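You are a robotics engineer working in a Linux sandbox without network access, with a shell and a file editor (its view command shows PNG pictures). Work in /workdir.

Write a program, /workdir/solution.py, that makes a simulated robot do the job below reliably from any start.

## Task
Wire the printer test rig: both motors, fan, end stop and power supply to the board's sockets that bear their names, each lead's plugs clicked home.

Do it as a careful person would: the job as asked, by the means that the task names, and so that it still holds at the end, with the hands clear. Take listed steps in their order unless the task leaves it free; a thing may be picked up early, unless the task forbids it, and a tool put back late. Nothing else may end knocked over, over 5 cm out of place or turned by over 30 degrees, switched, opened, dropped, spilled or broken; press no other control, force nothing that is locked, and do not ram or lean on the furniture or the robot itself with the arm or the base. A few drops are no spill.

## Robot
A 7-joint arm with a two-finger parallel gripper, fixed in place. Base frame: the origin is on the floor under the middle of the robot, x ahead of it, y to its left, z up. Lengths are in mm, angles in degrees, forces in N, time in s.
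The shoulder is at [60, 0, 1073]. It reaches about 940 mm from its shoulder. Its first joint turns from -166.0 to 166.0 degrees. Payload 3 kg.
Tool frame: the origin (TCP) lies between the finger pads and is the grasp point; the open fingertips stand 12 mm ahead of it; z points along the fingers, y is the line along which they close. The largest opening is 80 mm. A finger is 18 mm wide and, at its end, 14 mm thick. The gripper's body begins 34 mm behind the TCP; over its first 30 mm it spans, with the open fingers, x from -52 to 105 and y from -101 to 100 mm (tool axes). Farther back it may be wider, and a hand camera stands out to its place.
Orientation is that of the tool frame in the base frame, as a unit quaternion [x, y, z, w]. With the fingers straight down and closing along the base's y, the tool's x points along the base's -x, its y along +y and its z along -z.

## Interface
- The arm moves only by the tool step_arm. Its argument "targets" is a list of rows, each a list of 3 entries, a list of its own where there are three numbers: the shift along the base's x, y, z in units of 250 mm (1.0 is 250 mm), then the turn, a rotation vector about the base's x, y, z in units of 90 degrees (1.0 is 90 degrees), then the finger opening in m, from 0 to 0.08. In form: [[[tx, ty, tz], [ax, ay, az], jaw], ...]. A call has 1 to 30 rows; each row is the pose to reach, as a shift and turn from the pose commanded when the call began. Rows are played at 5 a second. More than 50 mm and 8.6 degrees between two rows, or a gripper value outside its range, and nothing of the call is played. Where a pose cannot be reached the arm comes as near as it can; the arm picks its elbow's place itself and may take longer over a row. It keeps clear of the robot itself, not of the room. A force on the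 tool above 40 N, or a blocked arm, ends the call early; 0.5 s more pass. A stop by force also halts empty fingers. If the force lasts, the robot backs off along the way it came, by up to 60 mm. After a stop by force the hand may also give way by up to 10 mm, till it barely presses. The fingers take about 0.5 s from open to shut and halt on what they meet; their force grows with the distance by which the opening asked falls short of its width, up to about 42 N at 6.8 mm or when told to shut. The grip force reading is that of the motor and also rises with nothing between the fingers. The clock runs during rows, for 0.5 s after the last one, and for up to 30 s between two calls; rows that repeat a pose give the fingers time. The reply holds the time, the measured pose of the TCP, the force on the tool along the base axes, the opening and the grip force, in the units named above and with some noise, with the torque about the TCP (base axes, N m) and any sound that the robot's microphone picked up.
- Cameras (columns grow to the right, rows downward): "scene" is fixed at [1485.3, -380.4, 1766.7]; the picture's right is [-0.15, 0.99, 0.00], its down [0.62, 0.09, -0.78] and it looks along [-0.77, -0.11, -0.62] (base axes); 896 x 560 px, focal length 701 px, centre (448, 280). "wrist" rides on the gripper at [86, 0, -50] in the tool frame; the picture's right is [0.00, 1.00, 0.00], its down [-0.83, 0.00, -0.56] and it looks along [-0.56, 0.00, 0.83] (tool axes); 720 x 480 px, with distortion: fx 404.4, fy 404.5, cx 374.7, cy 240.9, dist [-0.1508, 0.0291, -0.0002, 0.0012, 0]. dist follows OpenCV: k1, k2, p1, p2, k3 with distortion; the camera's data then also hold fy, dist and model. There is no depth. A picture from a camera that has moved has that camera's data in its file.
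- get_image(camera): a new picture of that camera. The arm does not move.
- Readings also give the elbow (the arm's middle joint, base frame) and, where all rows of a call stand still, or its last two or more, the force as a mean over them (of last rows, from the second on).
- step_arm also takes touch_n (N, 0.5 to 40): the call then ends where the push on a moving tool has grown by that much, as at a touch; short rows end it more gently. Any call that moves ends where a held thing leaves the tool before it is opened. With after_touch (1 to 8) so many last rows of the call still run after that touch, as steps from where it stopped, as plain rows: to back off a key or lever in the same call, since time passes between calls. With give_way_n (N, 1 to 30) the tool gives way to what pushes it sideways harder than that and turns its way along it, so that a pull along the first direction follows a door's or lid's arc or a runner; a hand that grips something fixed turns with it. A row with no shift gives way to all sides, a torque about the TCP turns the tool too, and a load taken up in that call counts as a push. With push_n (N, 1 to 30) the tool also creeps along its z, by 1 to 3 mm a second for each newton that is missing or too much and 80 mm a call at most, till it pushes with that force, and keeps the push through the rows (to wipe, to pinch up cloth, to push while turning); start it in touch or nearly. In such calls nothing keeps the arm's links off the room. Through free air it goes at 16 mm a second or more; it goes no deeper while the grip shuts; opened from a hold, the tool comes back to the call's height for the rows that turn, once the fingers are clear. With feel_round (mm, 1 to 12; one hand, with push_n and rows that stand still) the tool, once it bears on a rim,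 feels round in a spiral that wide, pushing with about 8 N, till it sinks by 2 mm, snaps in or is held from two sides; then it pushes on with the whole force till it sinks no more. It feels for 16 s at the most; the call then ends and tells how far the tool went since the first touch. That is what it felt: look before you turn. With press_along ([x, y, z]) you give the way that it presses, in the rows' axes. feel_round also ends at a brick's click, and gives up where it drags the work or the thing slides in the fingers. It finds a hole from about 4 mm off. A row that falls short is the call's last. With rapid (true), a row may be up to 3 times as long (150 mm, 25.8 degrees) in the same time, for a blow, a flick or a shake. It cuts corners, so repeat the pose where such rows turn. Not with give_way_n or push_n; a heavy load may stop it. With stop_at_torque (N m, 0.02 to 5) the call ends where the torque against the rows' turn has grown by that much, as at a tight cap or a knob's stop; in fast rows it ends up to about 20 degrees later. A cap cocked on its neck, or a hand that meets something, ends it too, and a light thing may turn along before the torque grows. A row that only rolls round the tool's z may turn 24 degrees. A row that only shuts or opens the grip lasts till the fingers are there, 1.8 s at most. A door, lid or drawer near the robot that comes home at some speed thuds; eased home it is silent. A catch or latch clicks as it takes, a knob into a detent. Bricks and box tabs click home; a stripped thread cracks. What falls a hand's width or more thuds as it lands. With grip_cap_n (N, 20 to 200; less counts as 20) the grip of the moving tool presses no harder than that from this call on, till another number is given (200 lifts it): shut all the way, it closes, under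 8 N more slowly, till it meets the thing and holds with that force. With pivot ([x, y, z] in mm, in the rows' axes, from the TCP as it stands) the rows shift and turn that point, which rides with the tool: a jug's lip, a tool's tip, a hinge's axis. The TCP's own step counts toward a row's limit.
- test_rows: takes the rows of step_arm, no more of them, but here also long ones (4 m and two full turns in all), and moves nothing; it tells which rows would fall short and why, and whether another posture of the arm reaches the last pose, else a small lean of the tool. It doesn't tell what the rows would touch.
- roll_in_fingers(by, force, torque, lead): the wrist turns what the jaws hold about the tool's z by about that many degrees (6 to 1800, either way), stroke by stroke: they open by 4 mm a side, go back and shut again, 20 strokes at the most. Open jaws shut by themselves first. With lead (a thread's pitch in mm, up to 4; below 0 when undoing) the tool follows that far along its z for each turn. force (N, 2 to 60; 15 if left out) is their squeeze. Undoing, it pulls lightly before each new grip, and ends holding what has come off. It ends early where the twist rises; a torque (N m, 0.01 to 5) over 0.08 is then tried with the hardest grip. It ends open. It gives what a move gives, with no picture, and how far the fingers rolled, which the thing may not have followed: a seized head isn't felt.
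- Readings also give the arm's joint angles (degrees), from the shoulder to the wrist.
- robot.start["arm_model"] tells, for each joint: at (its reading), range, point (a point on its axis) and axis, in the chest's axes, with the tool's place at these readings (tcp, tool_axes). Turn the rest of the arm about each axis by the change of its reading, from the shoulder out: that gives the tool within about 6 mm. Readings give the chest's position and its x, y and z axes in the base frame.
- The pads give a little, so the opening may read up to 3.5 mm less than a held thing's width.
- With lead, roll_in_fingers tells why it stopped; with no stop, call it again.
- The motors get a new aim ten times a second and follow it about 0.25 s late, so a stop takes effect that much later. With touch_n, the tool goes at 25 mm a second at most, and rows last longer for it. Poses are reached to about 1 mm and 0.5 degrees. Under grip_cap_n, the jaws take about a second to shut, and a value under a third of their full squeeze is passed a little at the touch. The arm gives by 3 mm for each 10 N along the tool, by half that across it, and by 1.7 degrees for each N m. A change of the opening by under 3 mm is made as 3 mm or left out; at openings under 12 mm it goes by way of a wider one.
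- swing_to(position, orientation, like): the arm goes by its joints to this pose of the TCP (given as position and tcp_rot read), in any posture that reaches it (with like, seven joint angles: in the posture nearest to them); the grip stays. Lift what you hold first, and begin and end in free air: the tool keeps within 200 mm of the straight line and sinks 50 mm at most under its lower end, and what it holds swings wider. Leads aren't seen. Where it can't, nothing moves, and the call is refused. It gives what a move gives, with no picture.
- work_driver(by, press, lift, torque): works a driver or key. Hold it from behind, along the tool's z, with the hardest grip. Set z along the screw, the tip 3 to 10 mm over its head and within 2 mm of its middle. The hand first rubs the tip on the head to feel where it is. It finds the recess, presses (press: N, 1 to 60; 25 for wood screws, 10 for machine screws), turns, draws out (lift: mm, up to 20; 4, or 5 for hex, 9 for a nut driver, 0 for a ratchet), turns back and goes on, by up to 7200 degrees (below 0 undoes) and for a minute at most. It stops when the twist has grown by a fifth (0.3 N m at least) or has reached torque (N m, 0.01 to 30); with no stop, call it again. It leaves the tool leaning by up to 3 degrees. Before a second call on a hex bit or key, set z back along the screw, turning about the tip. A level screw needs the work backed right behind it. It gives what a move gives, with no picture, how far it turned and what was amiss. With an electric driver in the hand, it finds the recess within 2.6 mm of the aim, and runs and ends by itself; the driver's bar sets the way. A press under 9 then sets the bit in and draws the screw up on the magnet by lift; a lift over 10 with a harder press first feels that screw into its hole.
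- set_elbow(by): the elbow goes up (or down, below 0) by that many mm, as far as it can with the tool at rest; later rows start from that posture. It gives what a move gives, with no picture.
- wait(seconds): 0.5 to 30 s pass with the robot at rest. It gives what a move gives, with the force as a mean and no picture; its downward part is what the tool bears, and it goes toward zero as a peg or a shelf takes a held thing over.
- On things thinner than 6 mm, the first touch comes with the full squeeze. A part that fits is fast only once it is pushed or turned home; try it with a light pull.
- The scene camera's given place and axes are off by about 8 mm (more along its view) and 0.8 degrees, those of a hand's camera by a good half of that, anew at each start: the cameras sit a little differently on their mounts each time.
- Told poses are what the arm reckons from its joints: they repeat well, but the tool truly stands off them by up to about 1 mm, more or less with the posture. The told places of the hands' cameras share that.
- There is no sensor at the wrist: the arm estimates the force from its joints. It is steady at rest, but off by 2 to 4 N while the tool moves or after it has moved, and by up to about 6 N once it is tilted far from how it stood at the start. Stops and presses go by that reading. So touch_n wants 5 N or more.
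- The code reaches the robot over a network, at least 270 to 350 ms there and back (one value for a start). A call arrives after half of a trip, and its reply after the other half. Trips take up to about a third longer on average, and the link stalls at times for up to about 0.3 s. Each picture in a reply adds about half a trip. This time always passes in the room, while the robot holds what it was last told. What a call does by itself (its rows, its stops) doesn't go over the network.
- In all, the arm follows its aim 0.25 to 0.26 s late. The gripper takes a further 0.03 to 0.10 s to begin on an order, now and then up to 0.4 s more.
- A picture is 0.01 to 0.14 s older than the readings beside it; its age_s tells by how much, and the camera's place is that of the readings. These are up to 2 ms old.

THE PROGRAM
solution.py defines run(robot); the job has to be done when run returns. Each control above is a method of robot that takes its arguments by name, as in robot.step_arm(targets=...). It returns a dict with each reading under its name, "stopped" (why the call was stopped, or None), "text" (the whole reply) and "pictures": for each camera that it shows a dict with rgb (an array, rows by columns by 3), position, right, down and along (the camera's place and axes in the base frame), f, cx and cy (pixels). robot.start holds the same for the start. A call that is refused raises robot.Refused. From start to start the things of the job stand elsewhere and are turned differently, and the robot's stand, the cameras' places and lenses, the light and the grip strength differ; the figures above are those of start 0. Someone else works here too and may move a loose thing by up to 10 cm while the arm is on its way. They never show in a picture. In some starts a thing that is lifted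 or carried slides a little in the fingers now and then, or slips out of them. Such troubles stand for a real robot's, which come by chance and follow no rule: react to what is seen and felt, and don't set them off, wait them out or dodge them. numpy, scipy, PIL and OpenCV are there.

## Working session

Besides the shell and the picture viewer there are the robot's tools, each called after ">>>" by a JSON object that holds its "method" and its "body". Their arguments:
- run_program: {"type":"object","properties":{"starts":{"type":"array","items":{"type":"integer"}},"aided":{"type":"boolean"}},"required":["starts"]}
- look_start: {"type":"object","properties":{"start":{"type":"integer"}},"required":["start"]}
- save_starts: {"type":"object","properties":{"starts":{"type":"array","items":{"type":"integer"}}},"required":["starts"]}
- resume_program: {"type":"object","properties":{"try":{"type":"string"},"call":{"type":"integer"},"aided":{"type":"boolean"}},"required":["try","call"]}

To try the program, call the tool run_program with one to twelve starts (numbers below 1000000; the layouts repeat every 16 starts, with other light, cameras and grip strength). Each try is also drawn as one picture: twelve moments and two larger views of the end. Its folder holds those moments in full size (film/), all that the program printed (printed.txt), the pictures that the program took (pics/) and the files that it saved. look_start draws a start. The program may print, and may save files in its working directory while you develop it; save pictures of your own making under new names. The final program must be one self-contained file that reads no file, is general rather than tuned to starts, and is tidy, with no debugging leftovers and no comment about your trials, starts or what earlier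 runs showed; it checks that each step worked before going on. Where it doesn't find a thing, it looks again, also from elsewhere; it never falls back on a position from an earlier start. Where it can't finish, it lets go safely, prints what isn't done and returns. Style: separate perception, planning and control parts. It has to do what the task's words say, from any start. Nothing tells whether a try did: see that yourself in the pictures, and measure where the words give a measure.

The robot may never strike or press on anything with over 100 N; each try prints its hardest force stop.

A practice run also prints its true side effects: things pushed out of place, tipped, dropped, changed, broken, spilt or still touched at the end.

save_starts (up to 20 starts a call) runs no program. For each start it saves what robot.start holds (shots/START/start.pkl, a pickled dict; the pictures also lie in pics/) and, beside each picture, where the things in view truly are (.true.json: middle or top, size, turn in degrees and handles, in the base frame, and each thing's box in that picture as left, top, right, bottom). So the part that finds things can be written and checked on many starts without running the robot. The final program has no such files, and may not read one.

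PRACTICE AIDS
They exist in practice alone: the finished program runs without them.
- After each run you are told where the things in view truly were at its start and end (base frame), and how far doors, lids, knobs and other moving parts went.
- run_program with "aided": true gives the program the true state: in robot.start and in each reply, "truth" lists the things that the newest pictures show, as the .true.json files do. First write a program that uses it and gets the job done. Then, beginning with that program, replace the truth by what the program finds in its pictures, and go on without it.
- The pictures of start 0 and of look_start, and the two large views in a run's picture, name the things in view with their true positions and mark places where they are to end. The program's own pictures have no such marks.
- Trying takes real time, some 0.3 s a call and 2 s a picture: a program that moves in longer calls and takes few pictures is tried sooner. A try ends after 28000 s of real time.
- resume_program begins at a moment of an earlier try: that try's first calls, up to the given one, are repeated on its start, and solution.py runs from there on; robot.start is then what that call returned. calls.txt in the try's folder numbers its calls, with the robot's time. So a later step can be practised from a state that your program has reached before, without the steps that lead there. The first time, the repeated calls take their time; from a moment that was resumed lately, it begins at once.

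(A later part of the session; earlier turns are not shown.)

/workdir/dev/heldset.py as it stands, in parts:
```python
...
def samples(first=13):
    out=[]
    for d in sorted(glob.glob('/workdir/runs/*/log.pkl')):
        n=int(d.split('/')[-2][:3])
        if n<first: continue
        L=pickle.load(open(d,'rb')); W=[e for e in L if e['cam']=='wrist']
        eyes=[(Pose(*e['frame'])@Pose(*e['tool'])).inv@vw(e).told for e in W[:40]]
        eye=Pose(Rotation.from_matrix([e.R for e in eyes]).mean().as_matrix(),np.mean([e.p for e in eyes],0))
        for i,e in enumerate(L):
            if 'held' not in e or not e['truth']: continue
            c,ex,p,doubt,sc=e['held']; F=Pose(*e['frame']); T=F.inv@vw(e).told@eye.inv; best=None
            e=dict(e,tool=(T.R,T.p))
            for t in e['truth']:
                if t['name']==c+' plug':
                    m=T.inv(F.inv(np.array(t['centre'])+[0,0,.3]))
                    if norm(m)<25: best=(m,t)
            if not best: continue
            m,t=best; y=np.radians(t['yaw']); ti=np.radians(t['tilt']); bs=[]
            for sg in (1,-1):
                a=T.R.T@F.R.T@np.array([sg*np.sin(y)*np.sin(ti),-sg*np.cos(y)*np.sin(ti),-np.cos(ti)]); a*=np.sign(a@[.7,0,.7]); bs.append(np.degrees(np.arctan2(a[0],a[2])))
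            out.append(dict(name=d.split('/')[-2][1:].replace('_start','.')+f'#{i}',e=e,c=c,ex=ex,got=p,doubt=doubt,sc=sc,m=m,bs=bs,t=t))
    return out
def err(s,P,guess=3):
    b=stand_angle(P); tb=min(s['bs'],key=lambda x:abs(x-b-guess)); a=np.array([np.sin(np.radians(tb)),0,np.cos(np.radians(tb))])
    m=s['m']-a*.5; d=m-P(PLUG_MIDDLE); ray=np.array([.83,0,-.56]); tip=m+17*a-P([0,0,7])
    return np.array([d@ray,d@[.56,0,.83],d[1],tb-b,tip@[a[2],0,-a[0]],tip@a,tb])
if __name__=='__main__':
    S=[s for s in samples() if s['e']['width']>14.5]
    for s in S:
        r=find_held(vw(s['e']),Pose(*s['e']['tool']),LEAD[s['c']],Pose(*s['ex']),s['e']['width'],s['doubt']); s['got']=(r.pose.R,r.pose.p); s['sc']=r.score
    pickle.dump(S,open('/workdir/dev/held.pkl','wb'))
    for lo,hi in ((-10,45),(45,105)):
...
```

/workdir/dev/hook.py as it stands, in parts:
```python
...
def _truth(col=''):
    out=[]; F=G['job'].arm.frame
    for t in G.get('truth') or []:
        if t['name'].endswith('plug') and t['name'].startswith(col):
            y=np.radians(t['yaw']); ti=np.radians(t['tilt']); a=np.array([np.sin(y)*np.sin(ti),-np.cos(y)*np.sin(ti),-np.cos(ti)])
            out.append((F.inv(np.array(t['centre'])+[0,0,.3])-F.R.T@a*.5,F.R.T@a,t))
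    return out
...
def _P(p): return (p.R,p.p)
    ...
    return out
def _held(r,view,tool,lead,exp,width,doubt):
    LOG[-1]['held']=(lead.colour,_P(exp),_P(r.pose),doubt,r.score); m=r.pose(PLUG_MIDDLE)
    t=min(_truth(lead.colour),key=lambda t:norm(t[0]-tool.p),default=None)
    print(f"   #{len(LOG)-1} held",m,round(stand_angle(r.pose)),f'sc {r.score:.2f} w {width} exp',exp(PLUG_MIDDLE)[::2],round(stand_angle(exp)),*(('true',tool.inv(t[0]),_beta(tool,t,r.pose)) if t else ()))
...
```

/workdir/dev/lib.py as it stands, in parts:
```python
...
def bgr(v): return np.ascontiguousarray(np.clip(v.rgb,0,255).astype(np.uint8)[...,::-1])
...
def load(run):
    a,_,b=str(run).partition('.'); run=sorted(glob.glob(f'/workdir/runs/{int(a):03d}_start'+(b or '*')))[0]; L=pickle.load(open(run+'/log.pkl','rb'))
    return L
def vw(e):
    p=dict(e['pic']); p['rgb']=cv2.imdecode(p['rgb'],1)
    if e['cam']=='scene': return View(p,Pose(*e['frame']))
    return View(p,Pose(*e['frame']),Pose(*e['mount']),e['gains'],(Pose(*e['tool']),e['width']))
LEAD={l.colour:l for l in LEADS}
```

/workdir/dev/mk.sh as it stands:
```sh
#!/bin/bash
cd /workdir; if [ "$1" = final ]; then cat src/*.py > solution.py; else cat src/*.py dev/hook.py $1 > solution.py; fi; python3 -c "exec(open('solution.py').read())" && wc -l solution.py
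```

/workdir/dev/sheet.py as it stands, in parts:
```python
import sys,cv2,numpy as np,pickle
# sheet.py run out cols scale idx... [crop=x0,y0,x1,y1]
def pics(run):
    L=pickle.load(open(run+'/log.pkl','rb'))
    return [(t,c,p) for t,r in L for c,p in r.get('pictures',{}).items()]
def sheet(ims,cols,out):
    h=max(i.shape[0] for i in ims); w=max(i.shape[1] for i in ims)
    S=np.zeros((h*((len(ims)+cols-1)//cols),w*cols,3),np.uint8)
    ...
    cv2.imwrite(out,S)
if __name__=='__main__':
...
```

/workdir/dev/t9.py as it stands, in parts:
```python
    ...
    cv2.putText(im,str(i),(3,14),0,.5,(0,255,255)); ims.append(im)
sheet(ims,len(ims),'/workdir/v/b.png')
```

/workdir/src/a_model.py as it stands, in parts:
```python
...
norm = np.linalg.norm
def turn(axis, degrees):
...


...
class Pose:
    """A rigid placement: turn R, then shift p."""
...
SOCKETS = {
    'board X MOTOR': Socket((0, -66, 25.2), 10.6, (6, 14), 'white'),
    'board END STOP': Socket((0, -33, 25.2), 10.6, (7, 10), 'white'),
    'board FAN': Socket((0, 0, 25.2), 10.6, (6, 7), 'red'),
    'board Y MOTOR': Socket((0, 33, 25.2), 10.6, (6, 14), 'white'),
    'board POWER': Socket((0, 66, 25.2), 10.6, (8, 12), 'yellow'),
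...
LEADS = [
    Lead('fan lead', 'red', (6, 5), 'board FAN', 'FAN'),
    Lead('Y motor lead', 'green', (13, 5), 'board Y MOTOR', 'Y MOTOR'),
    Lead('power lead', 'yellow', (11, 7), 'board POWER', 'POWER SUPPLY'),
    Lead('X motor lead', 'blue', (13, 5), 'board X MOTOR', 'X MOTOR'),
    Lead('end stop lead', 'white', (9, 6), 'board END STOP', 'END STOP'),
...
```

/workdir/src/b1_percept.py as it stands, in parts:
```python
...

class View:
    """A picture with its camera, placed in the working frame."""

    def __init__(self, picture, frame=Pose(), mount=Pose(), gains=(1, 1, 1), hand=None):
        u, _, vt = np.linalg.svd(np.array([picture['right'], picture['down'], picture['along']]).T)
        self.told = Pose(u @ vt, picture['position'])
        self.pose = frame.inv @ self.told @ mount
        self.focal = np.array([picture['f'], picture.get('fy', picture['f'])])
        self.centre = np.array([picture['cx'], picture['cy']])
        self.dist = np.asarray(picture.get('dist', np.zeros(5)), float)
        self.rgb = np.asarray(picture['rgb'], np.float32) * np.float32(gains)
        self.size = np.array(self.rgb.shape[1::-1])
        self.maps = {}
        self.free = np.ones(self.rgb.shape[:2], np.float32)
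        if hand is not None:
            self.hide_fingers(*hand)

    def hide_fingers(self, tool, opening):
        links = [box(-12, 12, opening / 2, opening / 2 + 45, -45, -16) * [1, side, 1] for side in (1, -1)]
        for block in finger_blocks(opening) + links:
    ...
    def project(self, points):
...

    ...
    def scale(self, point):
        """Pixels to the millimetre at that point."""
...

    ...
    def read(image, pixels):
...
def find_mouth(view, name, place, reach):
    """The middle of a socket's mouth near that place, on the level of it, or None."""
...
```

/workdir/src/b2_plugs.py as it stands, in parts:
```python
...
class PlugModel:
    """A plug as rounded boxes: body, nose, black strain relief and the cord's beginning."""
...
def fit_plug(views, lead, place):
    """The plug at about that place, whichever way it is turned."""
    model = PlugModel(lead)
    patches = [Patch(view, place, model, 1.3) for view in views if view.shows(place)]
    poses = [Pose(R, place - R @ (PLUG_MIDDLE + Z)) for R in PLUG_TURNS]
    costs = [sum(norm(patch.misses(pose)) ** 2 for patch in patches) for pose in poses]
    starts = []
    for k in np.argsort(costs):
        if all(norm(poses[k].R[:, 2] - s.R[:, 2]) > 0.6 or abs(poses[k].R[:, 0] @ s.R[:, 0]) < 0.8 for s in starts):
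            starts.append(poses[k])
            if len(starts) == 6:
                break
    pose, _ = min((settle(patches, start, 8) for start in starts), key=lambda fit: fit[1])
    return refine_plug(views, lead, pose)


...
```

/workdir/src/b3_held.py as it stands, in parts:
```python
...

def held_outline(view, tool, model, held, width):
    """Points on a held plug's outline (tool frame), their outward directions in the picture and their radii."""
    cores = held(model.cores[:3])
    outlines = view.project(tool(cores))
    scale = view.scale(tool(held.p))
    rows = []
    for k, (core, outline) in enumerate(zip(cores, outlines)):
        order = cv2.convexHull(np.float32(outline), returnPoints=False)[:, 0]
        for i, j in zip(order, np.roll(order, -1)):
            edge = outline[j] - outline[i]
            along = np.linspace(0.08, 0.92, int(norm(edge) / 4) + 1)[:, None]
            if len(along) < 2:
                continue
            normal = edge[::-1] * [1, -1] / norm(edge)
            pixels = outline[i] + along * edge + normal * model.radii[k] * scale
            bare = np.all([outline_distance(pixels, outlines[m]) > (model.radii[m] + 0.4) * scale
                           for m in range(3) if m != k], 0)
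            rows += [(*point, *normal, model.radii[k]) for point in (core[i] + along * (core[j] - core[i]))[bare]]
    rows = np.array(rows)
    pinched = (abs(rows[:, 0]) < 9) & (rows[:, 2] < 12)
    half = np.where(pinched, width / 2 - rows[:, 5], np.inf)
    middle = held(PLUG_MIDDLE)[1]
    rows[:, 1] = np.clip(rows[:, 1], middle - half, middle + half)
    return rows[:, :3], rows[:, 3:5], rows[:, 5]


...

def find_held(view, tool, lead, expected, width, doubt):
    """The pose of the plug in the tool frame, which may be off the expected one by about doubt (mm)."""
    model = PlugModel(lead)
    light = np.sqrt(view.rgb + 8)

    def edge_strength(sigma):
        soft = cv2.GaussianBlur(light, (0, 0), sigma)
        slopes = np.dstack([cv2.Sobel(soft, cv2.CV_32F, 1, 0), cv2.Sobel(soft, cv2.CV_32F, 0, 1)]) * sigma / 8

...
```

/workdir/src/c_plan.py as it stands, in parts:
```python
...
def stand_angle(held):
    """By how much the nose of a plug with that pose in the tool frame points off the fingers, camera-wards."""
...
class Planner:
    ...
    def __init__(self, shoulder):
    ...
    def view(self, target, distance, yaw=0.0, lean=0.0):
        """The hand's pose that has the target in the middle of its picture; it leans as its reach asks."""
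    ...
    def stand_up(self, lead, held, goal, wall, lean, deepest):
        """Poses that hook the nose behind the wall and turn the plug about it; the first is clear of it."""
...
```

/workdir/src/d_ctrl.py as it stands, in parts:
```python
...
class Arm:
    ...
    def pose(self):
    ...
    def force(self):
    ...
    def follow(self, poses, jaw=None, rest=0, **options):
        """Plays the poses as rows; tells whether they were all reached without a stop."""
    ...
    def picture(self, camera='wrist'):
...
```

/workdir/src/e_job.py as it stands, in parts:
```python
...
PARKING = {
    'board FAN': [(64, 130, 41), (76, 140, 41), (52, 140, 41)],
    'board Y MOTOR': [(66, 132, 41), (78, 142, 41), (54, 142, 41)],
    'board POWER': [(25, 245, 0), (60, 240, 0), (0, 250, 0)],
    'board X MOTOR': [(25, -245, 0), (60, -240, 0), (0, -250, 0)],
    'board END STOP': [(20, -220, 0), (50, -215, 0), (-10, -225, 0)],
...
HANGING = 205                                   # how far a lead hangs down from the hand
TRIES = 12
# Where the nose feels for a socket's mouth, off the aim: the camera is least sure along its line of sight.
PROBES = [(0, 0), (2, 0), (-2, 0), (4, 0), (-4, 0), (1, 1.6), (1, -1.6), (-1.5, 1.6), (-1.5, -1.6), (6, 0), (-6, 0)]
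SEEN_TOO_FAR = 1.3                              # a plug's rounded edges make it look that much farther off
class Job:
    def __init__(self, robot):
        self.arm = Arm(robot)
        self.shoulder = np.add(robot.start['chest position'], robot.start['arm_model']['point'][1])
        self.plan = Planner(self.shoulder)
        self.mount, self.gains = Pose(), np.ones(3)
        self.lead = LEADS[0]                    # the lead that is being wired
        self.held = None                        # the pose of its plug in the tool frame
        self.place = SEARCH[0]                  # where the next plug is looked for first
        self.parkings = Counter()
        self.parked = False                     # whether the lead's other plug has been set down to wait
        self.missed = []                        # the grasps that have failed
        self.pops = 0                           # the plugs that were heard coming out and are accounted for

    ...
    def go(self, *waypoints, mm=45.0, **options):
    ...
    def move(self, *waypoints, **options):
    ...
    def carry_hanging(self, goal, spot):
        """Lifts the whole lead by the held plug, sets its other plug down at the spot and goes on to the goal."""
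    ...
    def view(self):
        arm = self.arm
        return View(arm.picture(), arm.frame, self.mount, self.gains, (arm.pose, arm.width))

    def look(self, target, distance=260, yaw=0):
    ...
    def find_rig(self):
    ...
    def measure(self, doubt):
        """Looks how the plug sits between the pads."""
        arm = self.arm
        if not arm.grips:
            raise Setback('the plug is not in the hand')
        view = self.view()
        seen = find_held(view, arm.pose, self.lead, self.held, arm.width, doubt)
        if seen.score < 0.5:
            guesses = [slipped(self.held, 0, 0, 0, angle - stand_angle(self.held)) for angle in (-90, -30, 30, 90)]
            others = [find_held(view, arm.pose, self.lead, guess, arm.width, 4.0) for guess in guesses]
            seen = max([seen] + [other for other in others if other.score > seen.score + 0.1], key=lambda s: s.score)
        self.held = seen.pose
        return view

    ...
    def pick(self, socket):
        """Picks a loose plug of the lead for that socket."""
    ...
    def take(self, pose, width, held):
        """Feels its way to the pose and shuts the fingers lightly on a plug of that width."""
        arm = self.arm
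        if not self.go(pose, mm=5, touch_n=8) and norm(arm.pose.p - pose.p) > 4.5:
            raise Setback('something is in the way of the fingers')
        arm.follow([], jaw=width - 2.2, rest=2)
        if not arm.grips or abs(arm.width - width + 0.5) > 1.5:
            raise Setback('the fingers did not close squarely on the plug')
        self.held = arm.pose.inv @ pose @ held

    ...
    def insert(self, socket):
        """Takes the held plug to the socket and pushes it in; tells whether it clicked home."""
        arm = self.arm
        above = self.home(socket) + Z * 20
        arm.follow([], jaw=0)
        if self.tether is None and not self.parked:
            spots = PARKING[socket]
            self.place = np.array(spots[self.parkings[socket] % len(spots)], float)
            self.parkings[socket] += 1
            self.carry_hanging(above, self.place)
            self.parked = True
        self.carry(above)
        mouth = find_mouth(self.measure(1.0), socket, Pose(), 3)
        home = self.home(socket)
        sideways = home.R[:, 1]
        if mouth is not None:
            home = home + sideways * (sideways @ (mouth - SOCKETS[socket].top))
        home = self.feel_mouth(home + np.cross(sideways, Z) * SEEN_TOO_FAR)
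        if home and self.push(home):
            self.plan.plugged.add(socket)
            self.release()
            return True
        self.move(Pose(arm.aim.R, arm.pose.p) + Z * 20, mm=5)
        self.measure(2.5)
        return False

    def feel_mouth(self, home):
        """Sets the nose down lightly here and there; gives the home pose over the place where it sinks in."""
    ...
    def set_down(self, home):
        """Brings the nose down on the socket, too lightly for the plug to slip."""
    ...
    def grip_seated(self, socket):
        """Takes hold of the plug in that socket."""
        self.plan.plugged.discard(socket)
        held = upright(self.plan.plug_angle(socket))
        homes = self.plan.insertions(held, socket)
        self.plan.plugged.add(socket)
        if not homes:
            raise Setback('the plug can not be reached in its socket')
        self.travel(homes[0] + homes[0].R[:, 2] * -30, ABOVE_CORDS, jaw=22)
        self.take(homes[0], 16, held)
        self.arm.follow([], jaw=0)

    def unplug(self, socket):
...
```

```bash
cd /workdir && cat > dev/ed.py <<'E'
import re
def sub(f,a,b,n=1):
    f={'a':'src/a_model.py','b1':'src/b1_percept.py','b2':'src/b2_plugs.py','b3':'src/b3_held.py','c':'src/c_plan.py','d':'src/d_ctrl.py','e':'src/e_job.py','h':'dev/hook.py'}.get(f,f)
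    s=open('/workdir/'+f).read(); assert s.count(a)>=1,(f,a); open('/workdir/'+f,'w').write(s.replace(a,b,n))
def between(f,a,b,new):
    f={'a':'src/a_model.py','b1':'src/b1_percept.py','b2':'src/b2_plugs.py','b3':'src/b3_held.py','c':'src/c_plan.py','d':'src/d_ctrl.py','e':'src/e_job.py','h':'dev/hook.py'}.get(f,f)
    s=open('/workdir/'+f).read(); i=s.index(a); j=s.index(b,i) if b else len(s); open('/workdir/'+f,'w').write(s[:i]+new+s[j:])
E
cat > /tmp/e1.py <<'E'
import sys; sys.path.insert(0,'/workdir/dev')
from ed import *
sub('b1','''class View:
''','''def camera_pose(picture):
    u, _, vt = np.linalg.svd(np.array([picture['right'], picture['down'], picture['along']]).T)
    return Pose(u @ vt, picture['position'])


class View:
''')
sub('b1','''    def __init__(self, picture, frame=Pose(), mount=Pose(), gains=(1, 1, 1), hand=None):
        u, _, vt = np.linalg.svd(np.array([picture['right'], picture['down'], picture['along']]).T)
        self.told = Pose(u @ vt, picture['position'])
''','''    def __init__(self, picture, frame=Pose(), mount=Pose(), gains=(1, 1, 1)):
        self.told = camera_pose(picture)
''')
sub('b1','''        if hand is not None:
            self.hide_fingers(*hand)

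    def hide_fingers(self, tool, opening):
''','''        self.tool = None

    def add_hand(self, tool, opening):
        """Notes where the hand was, and that its fingers hide a part of the picture."""
        self.tool = tool
''')
sub('b3',"def held_outline(view, tool, model, held, width):","def held_outline(view, model, held, width):")
sub('b3',"view.project(tool(cores))","view.project(view.tool(cores))")
sub('b3',"view.scale(tool(held.p))","view.scale(view.tool(held.p))")
sub('b3',"def find_held(view, tool, lead,","def find_held(view, lead,")
sub('b3',"    model = PlugModel(lead)\n","    model, tool = PlugModel(lead), view.tool\n")
sub('b3',"held_outline(view, tool, model, held, width)\n","held_outline(view, model, held, width)\n",9)
sub('e',"find_held(view, arm.pose, ","find_held(view, ",9)
sub('e','''        return View(arm.picture(), arm.frame, self.mount, self.gains, (arm.pose, arm.width))
''','''        view = View(arm.picture(), arm.frame, self.mount, self.gains)
        view.add_hand(arm.frame.inv @ view.told @ self.tool_from_camera, arm.width)
        return view
''')
sub('e','''        self.mount, self.gains = Pose(), np.ones(3)
''','''        self.tool_from_camera = camera_pose(robot.start['pictures']['wrist']).inv @ self.arm.pose
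        self.mount, self.gains = Pose(), np.ones(3)
''')
sub('e','''shuts the fingers lightly on a plug''','''shuts the fingers on a plug''')
sub('e',"arm.follow([], jaw=width - 2.2, rest=2)","arm.follow([], jaw=0, rest=1, grip_cap_n=GRIP)")
sub('e',"        arm.follow([], jaw=0)\n        if self.tether is None and not","        if self.tether is None and not")
sub('e',"        self.take(homes[0], 16, held)\n        self.arm.follow([], jaw=0)\n","        self.take(homes[0], 16, held)\n")
sub('e',"TRIES = 12\n","TRIES = 12\nGRIP = 32                                       # N: holds a plug against its socket's catch, yet lets it swivel\n")
sub('h',"def _held(r,view,tool,lead,exp,width,doubt):\n","def _held(r,view,lead,exp,width,doubt):\n    tool=view.tool; LOG[-1]['tool']=_P(tool)\n")
sub('dev/lib.py',"    return View(p,Pose(*e['frame']),Pose(*e['mount']),e['gains'],(Pose(*e['tool']),e['width']))","    v=View(p,Pose(*e['frame']),Pose(*e['mount']),e['gains']); v.add_hand(Pose(*e['tool']),e['width']); return v")
sub('dev/heldset.py',"Pose(*s['e']['tool']),LEAD","LEAD")
E
python3 /tmp/e1.py; cat > dev/x6.py <<'E'
def _run(robot):
    job=Job(robot); a=job.arm
    job.find_rig()
    job.lead=LEADS[1]; s='board Y MOTOR'
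    job.pick(s); job.stand_up(s)
    above=job.home(s)+Z*20
    job.carry_hanging(above,np.array(PARKING[s][0],float))
    mouth=find_mouth(job.measure(1.0),s,Pose(),3); home=job.home(s)+Y*(mouth[1]-SOCKETS[s].top[1])+X*1.3
    home=job.feel_mouth(home); tip=np.array(SOCKETS[s].top)-Z*3.5
    for deg,dx,dy in [(0,0,0),(4,0,0),(-4,0,0),(8,0,0),(-8,0,0),(3,0,0),(3,1,0),(3,-1,0),(3,2,0),(3,-2,0),(3,0,.8),(3,0,-.8),(12,0,0),(-12,0,0)]:
        R=turn(Y,-deg); h=Pose(R,tip-R@tip)@home+[dx,dy,0]
        job.move(h+Z*12,mm=5); job.set_down(h); n=a.sounds['snap']; out=[]
        a.picture(); t=min(_truth('green'),key=lambda t:norm(t[0]-a.pose.p))[2]
        for k in range(14):
            out.append(f"{a.pose.p[2]-h.p[2]:.1f}/{a.force[2]:.0f}"); F=a.force
            if a.force[2]>25: break
            job.go(a.aim+Z*(-2 if k==0 else -.8),rest=2)
            if a.sounds['snap']>n: break
        print(deg,dx,dy,'tilt',t['tilt'],'snap' if a.sounds['snap']>n else 'NO',*out[-4:],F[:2],'g',a.reply['grip_force'])
        job.go(Pose(a.aim.R,a.pose.p)+Z*14,mm=4)
    job.measure(1.0)
E
dev/mk.sh dev/x6.py
```

```text
1593 solution.py
```

>>> {"method": "run_program", "body": {"starts": [1], "aided": true}}

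```text
start 1: the program ran to its end; ended at 148 s after 88 calls; force stops 0; side effects: none; picture: runs/026_start1/film.png
truly, at the start (base frame, mm): green motor lead middle [880.0, 287.0, 883.0]; green plug middle [817.0, 331.0, 885.0], turned -108.0 degrees; green plug middle [803.0, 286.0, 885.0], turned -108.0 degrees; red fan lead middle [808.0, 249.0, 883.0]; red plug middle [737.0, 283.0, 885.0], turned -93.0 degrees; red plug middle [734.0, 235.0, 885.0], turned -93.0 degrees; yellow power lead middle [745.0, -272.0, 883.0]; yellow plug middle [690.0, -255.0, 885.0], turned -116.0 degrees; yellow plug middle [669.0, -298.0, 885.0], turned -116.0 degrees; white switch lead middle [845.0, -304.0, 883.0]; white plug middle [769.0, -289.0, 885.0], turned -84.0 degrees; white plug middle [775.0, -337.0, 885.0], turned -84.0 degrees; blue motor lead middle [745.0, -406.0, 883.0]; blue plug middle [669.0, -415.0, 885.0], turned -65.0 degrees; blue plug middle [689.0, -459.0, 885.0], turned -65.0 degrees
truly, at the end (base frame, mm): green motor lead middle [788.0, 18.0, 933.0]; green plug middle [805.0, 93.0, 928.0], turned -172.0 degrees; green plug middle [735.0, 47.0, 910.0], turned -131.0 degrees; red fan lead middle [807.0, 243.0, 883.0]; red plug middle [738.0, 282.0, 885.0], turned -99.0 degrees; red plug middle [734.0, 235.0, 885.0], turned -96.0 degrees; yellow power lead middle [745.0, -272.0, 883.0]; yellow plug middle [690.0, -255.0, 885.0], turned -116.0 degrees; yellow plug middle [669.0, -298.0, 885.0], turned -116.0 degrees; white switch lead middle [845.0, -304.0, 883.0]; white plug middle [769.0, -289.0, 885.0], turned -84.0 degrees; white plug middle [775.0, -337.0, 885.0], turned -84.0 degrees; blue motor lead middle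 [745.0, -406.0, 883.0]; blue plug middle [669.0, -415.0, 885.0], turned -65.0 degrees; blue plug middle [689.0, -459.0, 885.0], turned -65.0 degrees; glass wash jar middle [940.0, 20.0, 925.0], turned -90.0 degrees
truly, parts that move: frame corner screw turns from 0 (shut) to 1440 (open) degrees: 0 at the start, 0 to 0 on the way, 0 at the end
[0|0] find_rig red 
   rig [713.3  -4.8 878.8] 0.1 mount [3.7 1.5 7.1] [0.07, 0.39, -0.26] [0.9800000190734863, 1.0199999809265137, 1.0]
[12|19] pick green board Y MOTOR
   #8 plug [106.1 336.3   5. ] dir 162 dip 0 roll 1 sc 0.92 err [ 1.3  0.9 -1.6] 0
   #8 plug [ 91.2 290.6   5.1] dir 162 dip 1 roll 1 sc 0.92 err [ 0.5  0.1 -1.4] 1
   grasp [161.9 -20.   -0. ] [105.3 336.6  15.4] open 28 w 16.0 cost 22.7 others 144
   grasp [-17.9   8.    0. ] [ 92.9 290.1  14.1] open 28 w 16.0 cost 5.7 others 154
   took w 15.2 f 27.8 off [ 0.6 -0.1  2.7]
   #10 held [3.9 0.4 9.7] 100 sc 0.72 w 15.0 exp [ 4.  10.9] 98 true [ 4.3 -0.1  8.4] [98, 98]
[25|40] stand_up green board Y MOTOR
   walls [(4.6, [56.0, 164.0, 41.0], 90), (5.3, [19.0, 142.0, 50.0], 90)]
   #11 held [-3.9  0.4 13.9] 10 sc 0.65 w 15.0 exp [-2.4 15. ] 21 true [-5.6  0.2 12.6] [32, 18]
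   #12 held [-3.9  0.3 14.1] 14 sc 0.69 w 15.2 exp [-3.9 13.9] 10 true [-4.5  0.1 13. ] [20, 0]
   probes [6.0, 7.7, 7.1] -> [0. 0.] hand [ 0.1 13.5 -0. ]
0 0 0 tilt 6 NO 4.2/18 4.1/19 3.9/21 3.8/21 [-2.5  0.3] g 27.8
4 0 0 tilt 4 snap 4.1/12 3.6/13 3.6/14 3.1/15 [-5.4 -0.3] g 27.3
     [67] [-7.  32.5 61.4] F [-1.2  0.3 -0.8] w 15.0 27.6  pop
-4 0 0 tilt 10 NO 4.0/19 3.8/21 3.7/21 3.5/22 [-3.7  0.6] g 27.5
     [87] [-8.9 32.5 58.7] F [-1.  -0.3 -1.2] w 0.5 0.0 stopped in row 1: the held thing left the tool; the commanded pose is  
Traceback (most recent call last):
  File "solution.py", line 1337, in set_down
    self.move(Pose(home.R, [*self.arm.aim.p[:2], clear.p[2]]), clear, home + Z * 3, mm=3.3, rest=2)
    ~~~~~~~~~^^^^^^^^^^^^^^^^^^^^^^^^^^^^^^^^^^^^^^^^^^^^^^^^^^^^^^^^^^^^^^^^^^^^^^^^^^^^^^^^^^^^^^
  File "solution.py", line 1127, in move
    raise Setback(self.arm.hitch)
<run_path>.Setback: stopped in row 1: the held thing left the tool; the commanded pose is now the measured one
cpu 9
```

```bash
cd /workdir && sed -n '13,17p;66,75p' runs/026_start1/calls.log | cut -c1-135; grep -v -E "walls|mouth|took|grasp \[|plug \[|held|probes" runs/020_start1/printed.txt | cut -c1-130 | head -80
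```

```text
23 pick green board Y MOTOR 39.1 2  [ 93.6 289.9  16.7] [-17.9   8.2   0.1] F [-1.6  1.1  3.2] 15.2 27.8 [  9.  58.  22.  59. -27.  61.
24 pick green board Y MOTOR 40.3 2  [ 93.3 289.9  43.9] [-17.9   8.    0.1] F [-1.   0.7 -0.9] 15.0 27.4 [  9.  56.  22.  59. -26.  63.
26 stand_up green board Y MOTOR 47.5 22  [ 55.8 179.2  71.7] [89.6 41.9  0.1] F [ 0.8  1.1 -2. ] 15.2 27.9 [-40.  62.  64.  87. -13.  5
27 stand_up green board Y MOTOR 49.1 4 8 [ 56.1 179.5  51.1] [89.6 41.9  0.1] F [-1.  -0.3 -0.7] 15.2 27.7 [-39.  63.  63.  87. -14.  5
28 stand_up green board Y MOTOR 53.1 16  [ 55.5 154.5  65.8] [89.9 25.2 -0. ] F [-0.7  4.5  0.8] 15.2 27.9 [-35.  54.  57.  86. -22.  5
82 None 140.2 3  [-2.6 32.9 52. ] [ 0.1 10.2 -0.1] F [-3.6  0.6 20.8] 15.0 27.1 [-29.  27.  33. 111. -24.  38.  18.] | 
83 None 141.6 3  [-2.2 32.7 51.8] [ 0.1 10.2 -0.1] F [-3.7  0.6 22. ] 15.0 27.2 [-29.  27.  33. 111. -24.  38.  18.] | 
84 None 143.0 3  [-2.  32.7 51.6] [ 0.  10.4 -0.1] F [-2.3  0.1 23.6] 15.0 27.5 [-29.  27.  33. 111. -24.  37.  18.] | 
85 None 145.2 7  [-2.2 32.3 66. ] [ 0.3  9.5 -0.1] F [-0.3  0.1 -0.1] 15.0 27.7 [-31.  26.  36. 110. -24.  40.  18.] | 
86 None 146.6 3  [-8.9 32.6 59.1] [-0.  21.7  0.2] F [-1.   0.3 -1.4] 15.8 0.4 [-30.  23.  32. 120. -31.  20.  25.] | 
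87 None 147.3 5  [-8.9 32.5 58.7] [-0.1 21.7  0.1] F [-1.  -0.3 -1.2] 0.5 0.0 [-30.  23.  31. 120. -31.  20.  25.] | stopped in row 1: 
[0|0] find_rig red 
   rig [713.3  -4.8 878.9] 0.08 mount [3.8 1.5 7. ] [0.06, 0.38, -0.24] [0.9800000190734863, 1.0199999809265137, 1.0]
[12|19] pick red board FAN
[25|42] stand_up red board FAN
[30|55] insert red board FAN
   push 6.3/4N 4.7/8N 3.9/12N 0.4/12N True grip 40.9
[46|92] pick red FAN
[59|112] stand_up red FAN
[65|129] stand_up red FAN
[70|138] insert red FAN
   push 6.0/5N 5.1/9N 4.4/15N 4.2/16N 3.9/20N 3.6/22N False grip 41.3
[84|168] insert red FAN
   push 5.9/4N 5.2/10N 3.7/13N -0.4/10N True grip 41.3
[98|194] pick green board Y MOTOR
[111|212] stand_up green board Y MOTOR
[116|226] insert green board Y MOTOR
   push 5.7/4N 4.8/11N 3.0/13N -0.6/10N True grip 40.4
[132|263] pick green Y MOTOR
[145|282] stand_up green Y MOTOR
[151|299] insert green Y MOTOR
[152|302] put_down green 
[158|316] pick green Y MOTOR
[171|337] stand_up green Y MOTOR
[177|352] insert green Y MOTOR
   push 6.7/6N 5.8/11N 5.7/15N 5.6/19N 5.5/22N 5.4/23N False grip 40.1
[192|384] insert green Y MOTOR
   push 5.4/5N 5.0/10N 2.9/12N -0.7/11N True grip 41.1
[206|410] pick yellow board POWER
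   #47 none; truth [array([ -23.2, -250.4,    6.4]), array([ -44.2, -293.3,    6.4])]
   #50 none; truth [array([ -23.2, -250.4,    6.4]), array([ -44.2, -293.3,    6.4])]
[231|440] stand_up yellow board POWER
[236|455] insert yellow board POWER
   push 4.6/2N 4.4/9N 3.9/16N 3.8/20N 3.6/22N 3.5/24N False grip 41.3
[254|496] insert yellow board POWER
   push 4.6/3N 4.2/8N 3.9/14N 3.2/17N 3.0/20N 2.8/23N False grip 41.4
[268|522] insert yellow board POWER
   push 4.8/2N 4.7/9N 3.4/13N 2.9/19N 2.7/21N 2.5/23N False grip 41.3
power lead: the plug did not click home
[285|555] put_down yellow 
[293|574] pick yellow board POWER
     [294] [-29.8 310.1 165.9] F [-1.6  0.5 -0.9] w 80.0 0.2  thud
[306|594] stand_up yellow board POWER
[311|606] insert yellow board POWER
   push 5.7/4N 4.9/10N 4.7/15N 4.5/19N 3.9/21N 3.7/25N False grip 40.8
[327|643] insert yellow board POWER
   push 5.4/4N 4.7/9N 3.9/15N 3.5/19N 3.4/22N 3.3/24N False grip 40.8
[342|671] insert yellow board POWER
   push 6.3/6N 5.6/13N 3.5/13N -0.2/10N True grip 41.6
[356|697] pick yellow POWER SUPPLY
[369|716] stand_up yellow POWER SUPPLY
[374|728] insert yellow POWER SUPPLY
   push 5.8/5N 4.4/10N 3.5/15N 3.2/17N 0.1/15N True grip 41.4
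[389|765] pick blue board X MOTOR
   #83 none; truth [array([ -44.4, -409.9,    6.4]), array([ -24.4, -453.9,    6.4])]
   #86 none; truth [array([ -44.4, -409.9,    6.4]), array([ -24.4, -453.9,    6.4])]
[414|795] stand_up blue board X MOTOR
[421|816] insert blue board X MOTOR
   push 5.7/6N 3.9/11N 3.3/15N -0.3/12N True grip 40.9
[437|852] pick blue X MOTOR
[450|870] stand_up blue X MOTOR
[455|888] insert blue X MOTOR
   push 6.3/5N 5.6/11N 4.0/12N 3.6/17N 3.2/18N 0.1/16N True grip 41.2
[471|922] pick white board END STOP
[484|942] stand_up white board END STOP
[485|944] put_down white 
[491|953] pick white board END STOP
[504|973] stand_up white board END STOP
[509|986] insert white board END STOP
   push 6.4/6N 6.1/13N 4.6/15N 4.2/20N 3.8/22N 3.6/24N False grip 41.4
[525|1024] insert white board END STOP
   push 5.8/4N 5.3/11N 3.7/15N 3.4/18N 3.1/20N 0.0/18N True grip 40.8
[541|1052] pick white END STOP
[554|1075] stand_up white END STOP
[559|1088] insert white END STOP
   push 3.8/1N 0.1/3N 0.1/10N 0.0/16N 0.0/20N 0.0/24N False grip 40.6
[574|1121] stand_up white END STOP
[579|1134] insert white END STOP
   push 5.8/7N 4.4/10N 3.5/16N 3.2/19N -0.0/14N True grip 41.0
[594|1165] check white 
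cpu 135 
```

```bash
cd /workdir && grep -A16 "^\[132|263\]" runs/020_start1/printed.txt | cut -c1-150; grep -A12 "^\[471|922\]" runs/020_start1/printed.txt | cut -c1-150; grep -E "^(28[5-9]|29[0-5]) " runs/020_start1/calls.log | cut -c1-125
```

```text
[132|263] pick green Y MOTOR
   #32 plug [90.5 95.2 49.5] dir 80 dip 21 roll 4 sc 0.92 err [ 0.7 -0.1 -1.1] 2
   grasp [-89.5   8.   -0. ] [90.  93.1 55.6] open 32 w 16.0 cost 3.1 others 1635
   took w 15.5 f 20.2 off [ 0.1 -0.2 -0.3]
   #34 held [2.4 1.3 4.9] 78 sc 0.70 w 15.5 exp [3.1 5.3] 78 true [2.4 0.  3.5] [78, 118]
[145|282] stand_up green Y MOTOR
   walls [(0.2, [83.0, -28.0, 60.0], 90), (2.3, [-1.0, -118.0, 24.0], 90)]
   #35 held [-0.  -0.6  5.1] 29 sc 0.66 w 15.5 exp [0.3 7.4] 25 true [-1.4  0.1  4.7] [34, 24]
[151|299] insert green Y MOTOR
Y motor lead: the plug can not go in as it is held
[152|302] put_down green 
[158|316] pick green Y MOTOR
   #38 plug [ 69.  130.5  51.7] dir 143 dip 25 roll 18 sc 0.93 err [ 0.8  0.1 -2. ] 9
   grasp [-47.4  -0.   -8. ] [ 71.6 129.4  57.9] open 31 w 16.0 cost 10.8 others 3608
   took w 15.8 f 18.8 off [-0.6  0.2  0.4]
   #40 held [2.5 1.2 7.3] 61 sc 0.64 w 15.8 exp [2.1 7.1] 62 true [ 2.5 -0.2  6.5] [62, 118]
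[171|337] stand_up green Y MOTOR
[471|922] pick white board END STOP
   #103 plug [  56.6 -283.5    6.6] dir -172 dip 0 roll 3 sc 0.86 err [0.7 0.7 0.1] 2
   #103 plug [  61.9 -331.2    6.6] dir -171 dip 2 roll 10 sc 0.86 err [0.1 1.  0.2] 3
   grasp [ 7.8 -0.   0. ] [  59.5 -283.1   13. ] open 29 w 16.0 cost 1.6 others 98
   grasp [ 8.9 -0.   0. ] [  64.9 -330.7   13. ] open 31 w 16.0 cost 3.5 others 27
   took w 15.5 f 18.8 off [0.2 1.  0. ]
   #105 held [ 1.5 -0.2  5. ] 109 sc 0.53 w 15.5 exp [3.3 6.5] 90 true [ 3.6 -0.4  6.1] [91, 89]
[484|942] stand_up white board END STOP
   walls []
end stop lead: the plug can not be stood up as it is held
[485|944] put_down white 
[491|953] pick white board END STOP
   #108 plug [  58.3 -328.4    6.4] dir -144 dip 2 roll 0 sc 0.92 err [ 0.6  0.6 -0. ] 3
285 None 555.3 2  [-0.8 65.6 82.1] [0.  9.6 0.3] F [-0.4 -0.8 -1. ] 15.2 40.7 [-43.  33.  54. 108. -38.  47.  29.] | 
286 put_down yellow  560.5 22  [ 29.7 304.8 305.3] [-0.7 11.   4.9] F [-0.1  1.  -1.6] 15.2 41.1 [ -8.  40.  54.  62. -34.  8
287 put_down yellow  565.6 21  [ 29.5 235.2  57.3] [ -0.2 -14.8   0.2] F [ 1.8  1.4 -0.4] 15.2 40.6 [ -7.  60.  47.  58. -32.
288 put_down yellow  566.6 1  [ 30.2 234.9  57.8] [ -0.2 -14.8   0.2] F [ 0.9 -0.4 -0.9] 15.2 40.8 [ -7.  60.  47.  58. -32. 
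289 put_down yellow  568.6 6 8 [ 30.3 235.4  28. ] [ -0.2 -14.8   0.2] F [ 0.1  1.2 -1.5] 15.2 41.1 [ -7.  61.  46.  60. -32.
290 put_down yellow  569.6 1  [ 30.3 235.4  28.4] [ -0.2 -14.8   0.2] F [ 0.1  1.2 -1.4] 15.2 40.7 [ -7.  61.  46.  60. -32. 
291 put_down yellow  571.0 2  [ 30.3 235.4  28.4] [ -0.2 -14.8   0.2] F [ 0.1  1.1 -1.4] 23.2 0.0 [ -7.  61.  46.  60. -32.  
292 put_down yellow  572.5 3  [ 37.  235.9  52.1] [ -0.  -14.8   0.2] F [-0.5  0.4 -2.5] 23.2 0.0 [ -5.  61.  45.  54. -32.  
293 put_down yellow  573.9 3  [ 36.3 235.  141.9] [ -0.2 -14.8   0.2] F [-0.8  0.8 -1.4] 23.2 0.0 [ -1.  59.  44.  42. -29. 1
294 pick yellow board POWER 576.3 8  [-29.8 310.1 165.9] [0.  0.2 0.1] F [-1.6  0.5 -0.9] 80.0 0.2 [-14.  39.  55.  83. -32. 
```

```bash
cd /workdir && cat > dev/t12.py <<'E'
from heldset import *
import multiprocessing as mp
cv2.setNumThreads(1)
S=pickle.load(open('/workdir/dev/held.pkl','rb'))
def one(s):
    r=find_held(vw(s['e']),LEAD[s['c']],Pose(*s['ex']),s['e']['width'],s['doubt']); return (r.pose.R,r.pose.p),r.score
def report(S,res,show=True):
    E=np.array([err(s,Pose(*r[0])) for s,r in zip(S,res)]); up=E[:,6]<45
    for name,m in (('up',up),('flat',~up)):
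        med=np.median(E[m],0); print(name,m.sum(),'median',med,'mad',1.48*np.median(abs(E[m]-med),0))
        bad=[i for i in np.where(m)[0] if abs(E[i,3]-med[3])>7.5 or abs(E[i,4]-med[4])>2.5 or abs(E[i,5]-med[5])>2]
        print(' bad',len(bad))
        if show:
            for i in bad: print('  ',i,S[i]['name'],S[i]['c'],S[i]['e']['step'],f"sc {res[i][1]:.2f} d {S[i]['doubt']} ex {stand_angle(Pose(*S[i]['ex'])):.0f} got {stand_angle(Pose(*res[i][0])):.0f}",np.round(S[i]['bs']),E[i,[0,1,4,5]].round(1))
if __name__=='__main__':
    if sys.argv[1:]==['old']: res=[(s['got'],s['sc']) for s in S]
    else:
        with mp.Pool(2) as p: res=p.map(one,S)
        pickle.dump(res,open('/workdir/dev/heldres.pkl','wb'))
    report(S,res)
E
OMP_NUM_THREADS=1 OPENBLAS_NUM_THREADS=1 python3 dev/t12.py old
```

```text
up 158 median [ 1.   -0.77 -0.98  2.68  1.56 -0.86 25.03] mad [0.94 0.54 0.78 3.07 1.05 0.49 6.74]
 bad 23
   10 13.4#24 red stand_up red FAN sc 0.36 d 1.5 ex 25 got -9 [-30.  88.] [-1.8 -1.6 -8.4  2.1]
   30 13.4#81 green stand_up green Y MOTOR sc 0.69 d 1.5 ex 25 got 13 [24. 34.] [-2.5 -0.7  0.7  0.1]
   36 13.4#101 yellow stand_up yellow board POWER sc 0.39 d 1.5 ex 25 got -0 [-37.  95.] [ -1.9  -2.6 -13.2   4.3]
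   76 17.7#64 blue insert blue board X MOTOR sc 0.89 d 1.0 ex -13 got -46 [134.  20.] [ 1.1 -0.6 16.3  9.1]
   113 19.7#10 white stand_up white board END STOP sc 0.53 d 1.5 ex 17 got 28 [22. 20.] [ 0.4 -1.7 -1.8 -1.6]
   125 20.1#20 red insert red FAN sc 0.71 d 1.0 ex 28 got 23 [31. 25.] [-1.4 -1.6 -1.  -1.3]
   134 20.1#41 green stand_up green Y MOTOR sc 0.75 d 1.5 ex 25 got 24 [33. 25.] [-1.8 -1.1 -1.6 -0.8]
   140 20.1#57 yellow insert yellow board POWER sc 0.73 d 1.0 ex 12 got 11 [25. -1.] [ 1.1 -1.8  5.1 -1.5]
   141 20.1#58 yellow insert yellow board POWER sc 0.71 d 2.5 ex 11 got 10 [28. -6.] [ 1.1 -2.2  6.2 -1.5]
   142 20.1#59 yellow insert yellow board POWER sc 0.72 d 1.0 ex 9 got 14 [27. -9.] [ 1.  -2.3  4.4 -2. ]
   143 20.1#60 yellow insert yellow board POWER sc 0.71 d 2.5 ex 10 got 8 [23. -3.] [ 1.3 -2.4  5.4 -2. ]
   144 20.1#61 yellow insert yellow board POWER sc 0.69 d 1.0 ex 8 got 10 [24. -8.] [ 1.3 -2.4  5.2 -2. ]
   145 20.1#62 yellow insert yellow board POWER sc 0.70 d 2.5 ex 10 got 5 [23. -3.] [ 0.5 -2.4 -3.5 -2. ]
   147 20.1#68 yellow stand_up yellow board POWER sc 0.79 d 1.5 ex 21 got 11 [29. 21.] [-1.1 -1.6  1.7 -1. ]
   148 20.1#69 yellow insert yellow board POWER sc 0.67 d 1.0 ex 11 got 16 [ 32. -10.] [-0.1 -2.   4.6 -1.3]
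   150 20.1#71 yellow insert yellow board POWER sc 0.57 d 1.0 ex 17 got 17 [31.  3.] [-0.5 -1.   3.6 -0.4]
   165 20.1#112 white insert white board END STOP sc 0.64 d 1.0 ex 23 got 17 [29. 17.] [-1.2 -1.  -1.4 -0.6]
   171 20.1#122 white insert white END STOP sc 0.60 d 2.5 ex 38 got 32 [50. 26.] [-0.4 -1.5 -2.5 -1.3]
   183 20.4#40 green insert green board Y MOTOR sc 0.67 d 2.5 ex 9 got 12 [23. -5.] [ 2.5 -1.1  5.4 -1.3]
   184 20.4#41 green insert green board Y MOTOR sc 0.71 d 1.0 ex 13 got 28 [23.  3.] [ 3.4 -1.   1.6 -1.5]
   201 20.4#86 blue insert blue board X MOTOR sc 0.73 d 2.5 ex 11 got 29 [24. -2.] [ 2.1 -0.3  0.6 -0.6]
   216 20.4#117 white insert white END STOP sc 0.49 d 2.5 ex 6 got 26 [ 43. -31.] [0.1 0.7 4.9 1.4]
   220 20.4#125 white insert white END STOP sc 0.68 d 2.5 ex -0 got 10 [ 17. -17.] [ 2.3  0.5  4.4 -0.1]
flat 64 median [ 0.22 -0.45 -0.94 -1.1   0.29  0.04 89.98] mad [1.18 0.69 0.73 1.49 0.96 1.07 1.65]
 bad 14
   3 13.4#9 red pick red board FAN sc 0.52 d 2.0 ex 90 got 99 [90. 90.] [-0.6 -1.4 -2.  -1. ]
   11 13.4#25 red insert red FAN sc 0.38 d 1.0 ex -8 got -9 [76. 88.] [-2.3 -0.4 15.5 13.6]
   32 13.4#93 yellow pick yellow board POWER sc 0.84 d 2.0 ex 91 got 90 [90. 90.] [2.5 0.  1.4 2.1]
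   33 13.4#94 yellow stand_up yellow board POWER sc 0.80 d 1.5 ex 25 got 26 [47. 11.] [-1.1 -0.1  5.   0.7]
   34 13.4#95 yellow insert yellow board POWER sc 0.72 d 1.0 ex 26 got 28 [47.  5.] [-0.9 -0.2  4.7  0.5]
   35 13.4#100 yellow pick yellow board POWER sc 0.79 d 2.0 ex 90 got 103 [85. 95.] [-1.1 -2.7 -0.4 -2.1]
   75 17.7#63 blue stand_up blue board X MOTOR sc 0.64 d 1.5 ex 25 got -14 [134.  98.] [ 1.  -3.3 19.2 22.7]
   86 17.7#96 white stand_up white board END STOP sc 0.77 d 4.0 ex 90 got 99 [111. 121.] [-1.1  1.7  1.6 -0.4]
   87 17.7#113 white pick white board END STOP sc 0.79 d 2.0 ex 78 got 108 [91. 69.] [ 4.5  4.  -5.9  6.7]
   159 20.1#98 blue pick blue X MOTOR sc 0.51 d 4.0 ex 90 got 103 [ 75. 105.] [ 3.2  2.4 -0.7  3.8]
   162 20.1#105 white pick white board END STOP sc 0.53 d 2.0 ex 90 got 110 [91. 89.] [ 1.2  2.1 -6.5  3. ]
   202 20.4#91 blue pick blue board X MOTOR sc 0.74 d 2.0 ex 58 got 60 [ 62. 118.] [2.3 1.1 2.1 2. ]
   205 20.4#98 blue pick blue X MOTOR sc 0.77 d 2.0 ex 77 got 77 [ 77. 103.] [2.7 0.7 1.5 2.3]
   217 20.4#122 white pick white END STOP sc 0.68 d 2.0 ex 66 got 69 [ 65. 115.] [3.8 1.  1.5 2.8]
```

```bash
cd /workdir && cat > dev/t13.py <<'E'
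from heldset import *
S=pickle.load(open('/workdir/dev/held.pkl','rb')); ims=[]
res=pickle.load(open('/workdir/dev/heldres.pkl','rb')) if sys.argv[1]=='n' else [(s['got'],s['sc']) for s in S]
for i in map(int,sys.argv[2:]):
    s=S[i]; v=vw(s['e']); k=4; P=Pose(*res[i][0]); c=v.project(v.tool(P([0,0,-9.]))); x0,y0=int(c[0]-48),int(c[1]-85)
    raw=cv2.resize((255*(bgr(v)[y0:y0+170,x0:x0+96]/255.)**0.7).astype(np.uint8),None,fx=k,fy=k,interpolation=cv2.INTER_CUBIC); im=raw.copy()
    pts,nr,ra=held_outline(v,PlugModel(LEAD[s['c']]),P,s['e']['width']); q=v.project(v.tool(pts))+nr*(ra*v.scale(v.tool(P.p)))[:,None]
    for u in (q-[x0,y0]+.5)*k-.5: cv2.circle(im,tuple(np.int32(u*16)),20,(255,0,255),-1,cv2.LINE_AA,4)
    cv2.putText(im,f"{i} {stand_angle(P):.0f} {np.round(s['bs'])}",(3,14),0,.5,(0,255,255)); ims.append(im)
sheet(ims,len(ims),'/workdir/v/b.png')
E
python3 dev/t13.py o 140 147 125 165
```

```text
(no output)
```

View /workdir/v/b.png

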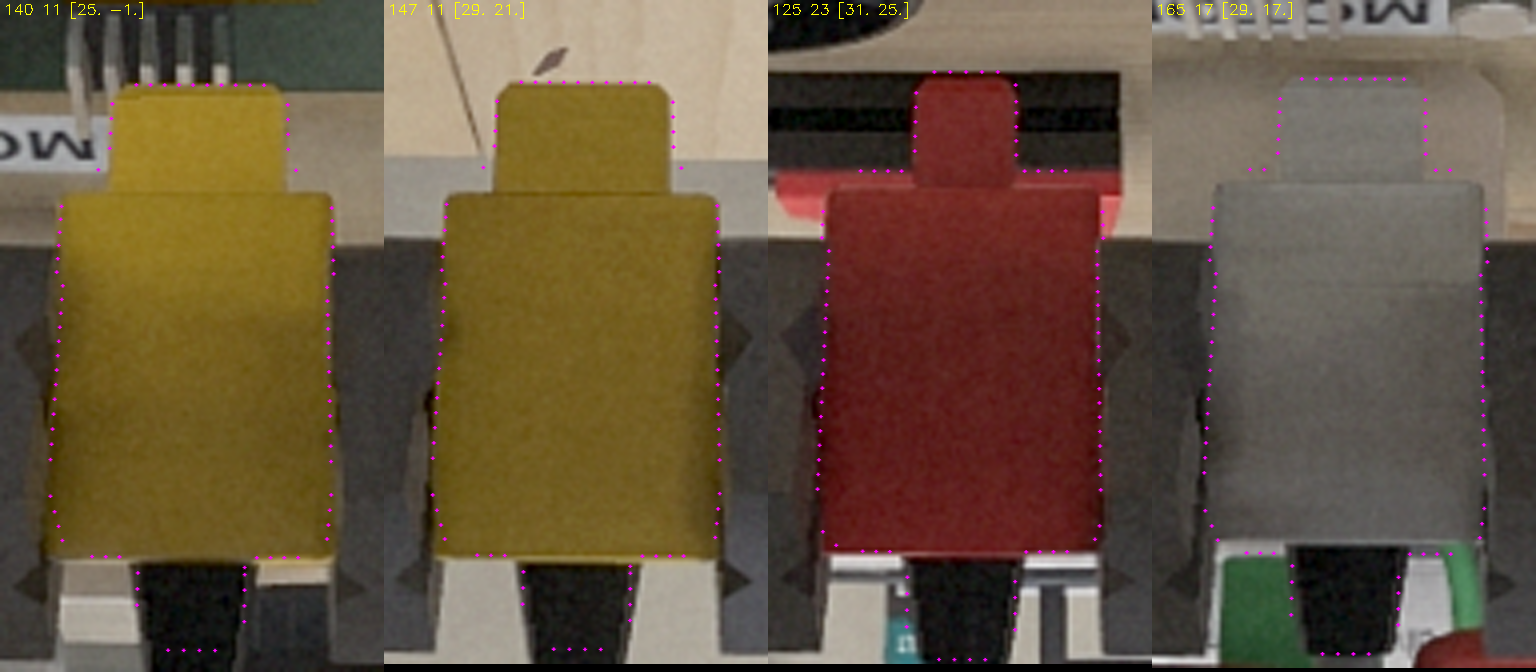

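```bash
cd /workdir && cat > dev/t14.py <<'E'
from lib import *
ims=[]
for run,idx in (('20.1',[8,25,53]),('20.4',[15,22,45,67]),('20.1',[76])):
    L=load(run)
    for i in idx:
        # the picture taken before the grasp precedes the first held picture
        j=next(k for k in range(i,len(L)) if 'held' in L[k])-1; e=L[j]; v=vw(e); c=L[j+1]['held'][0]; F=Pose(*e['frame'])
        m=min((F.inv(np.array(t['centre'])) for t in e['truth'] if t['name']==c+' plug'),key=lambda m:norm(m-v.tool.p))
        q=v.project(m); k=3; h=64
        im=cv2.resize((255*(cv2.getRectSubPix(bgr(v),(2*h,2*h),tuple(map(float,q)))/255.)**.75).astype(np.uint8),None,fx=k,fy=k,interpolation=cv2.INTER_CUBIC); ims.append(im)
sheet(ims,4,'/workdir/v/b.png')
E
python3 dev/t14.py
```

```text
(no output)
```

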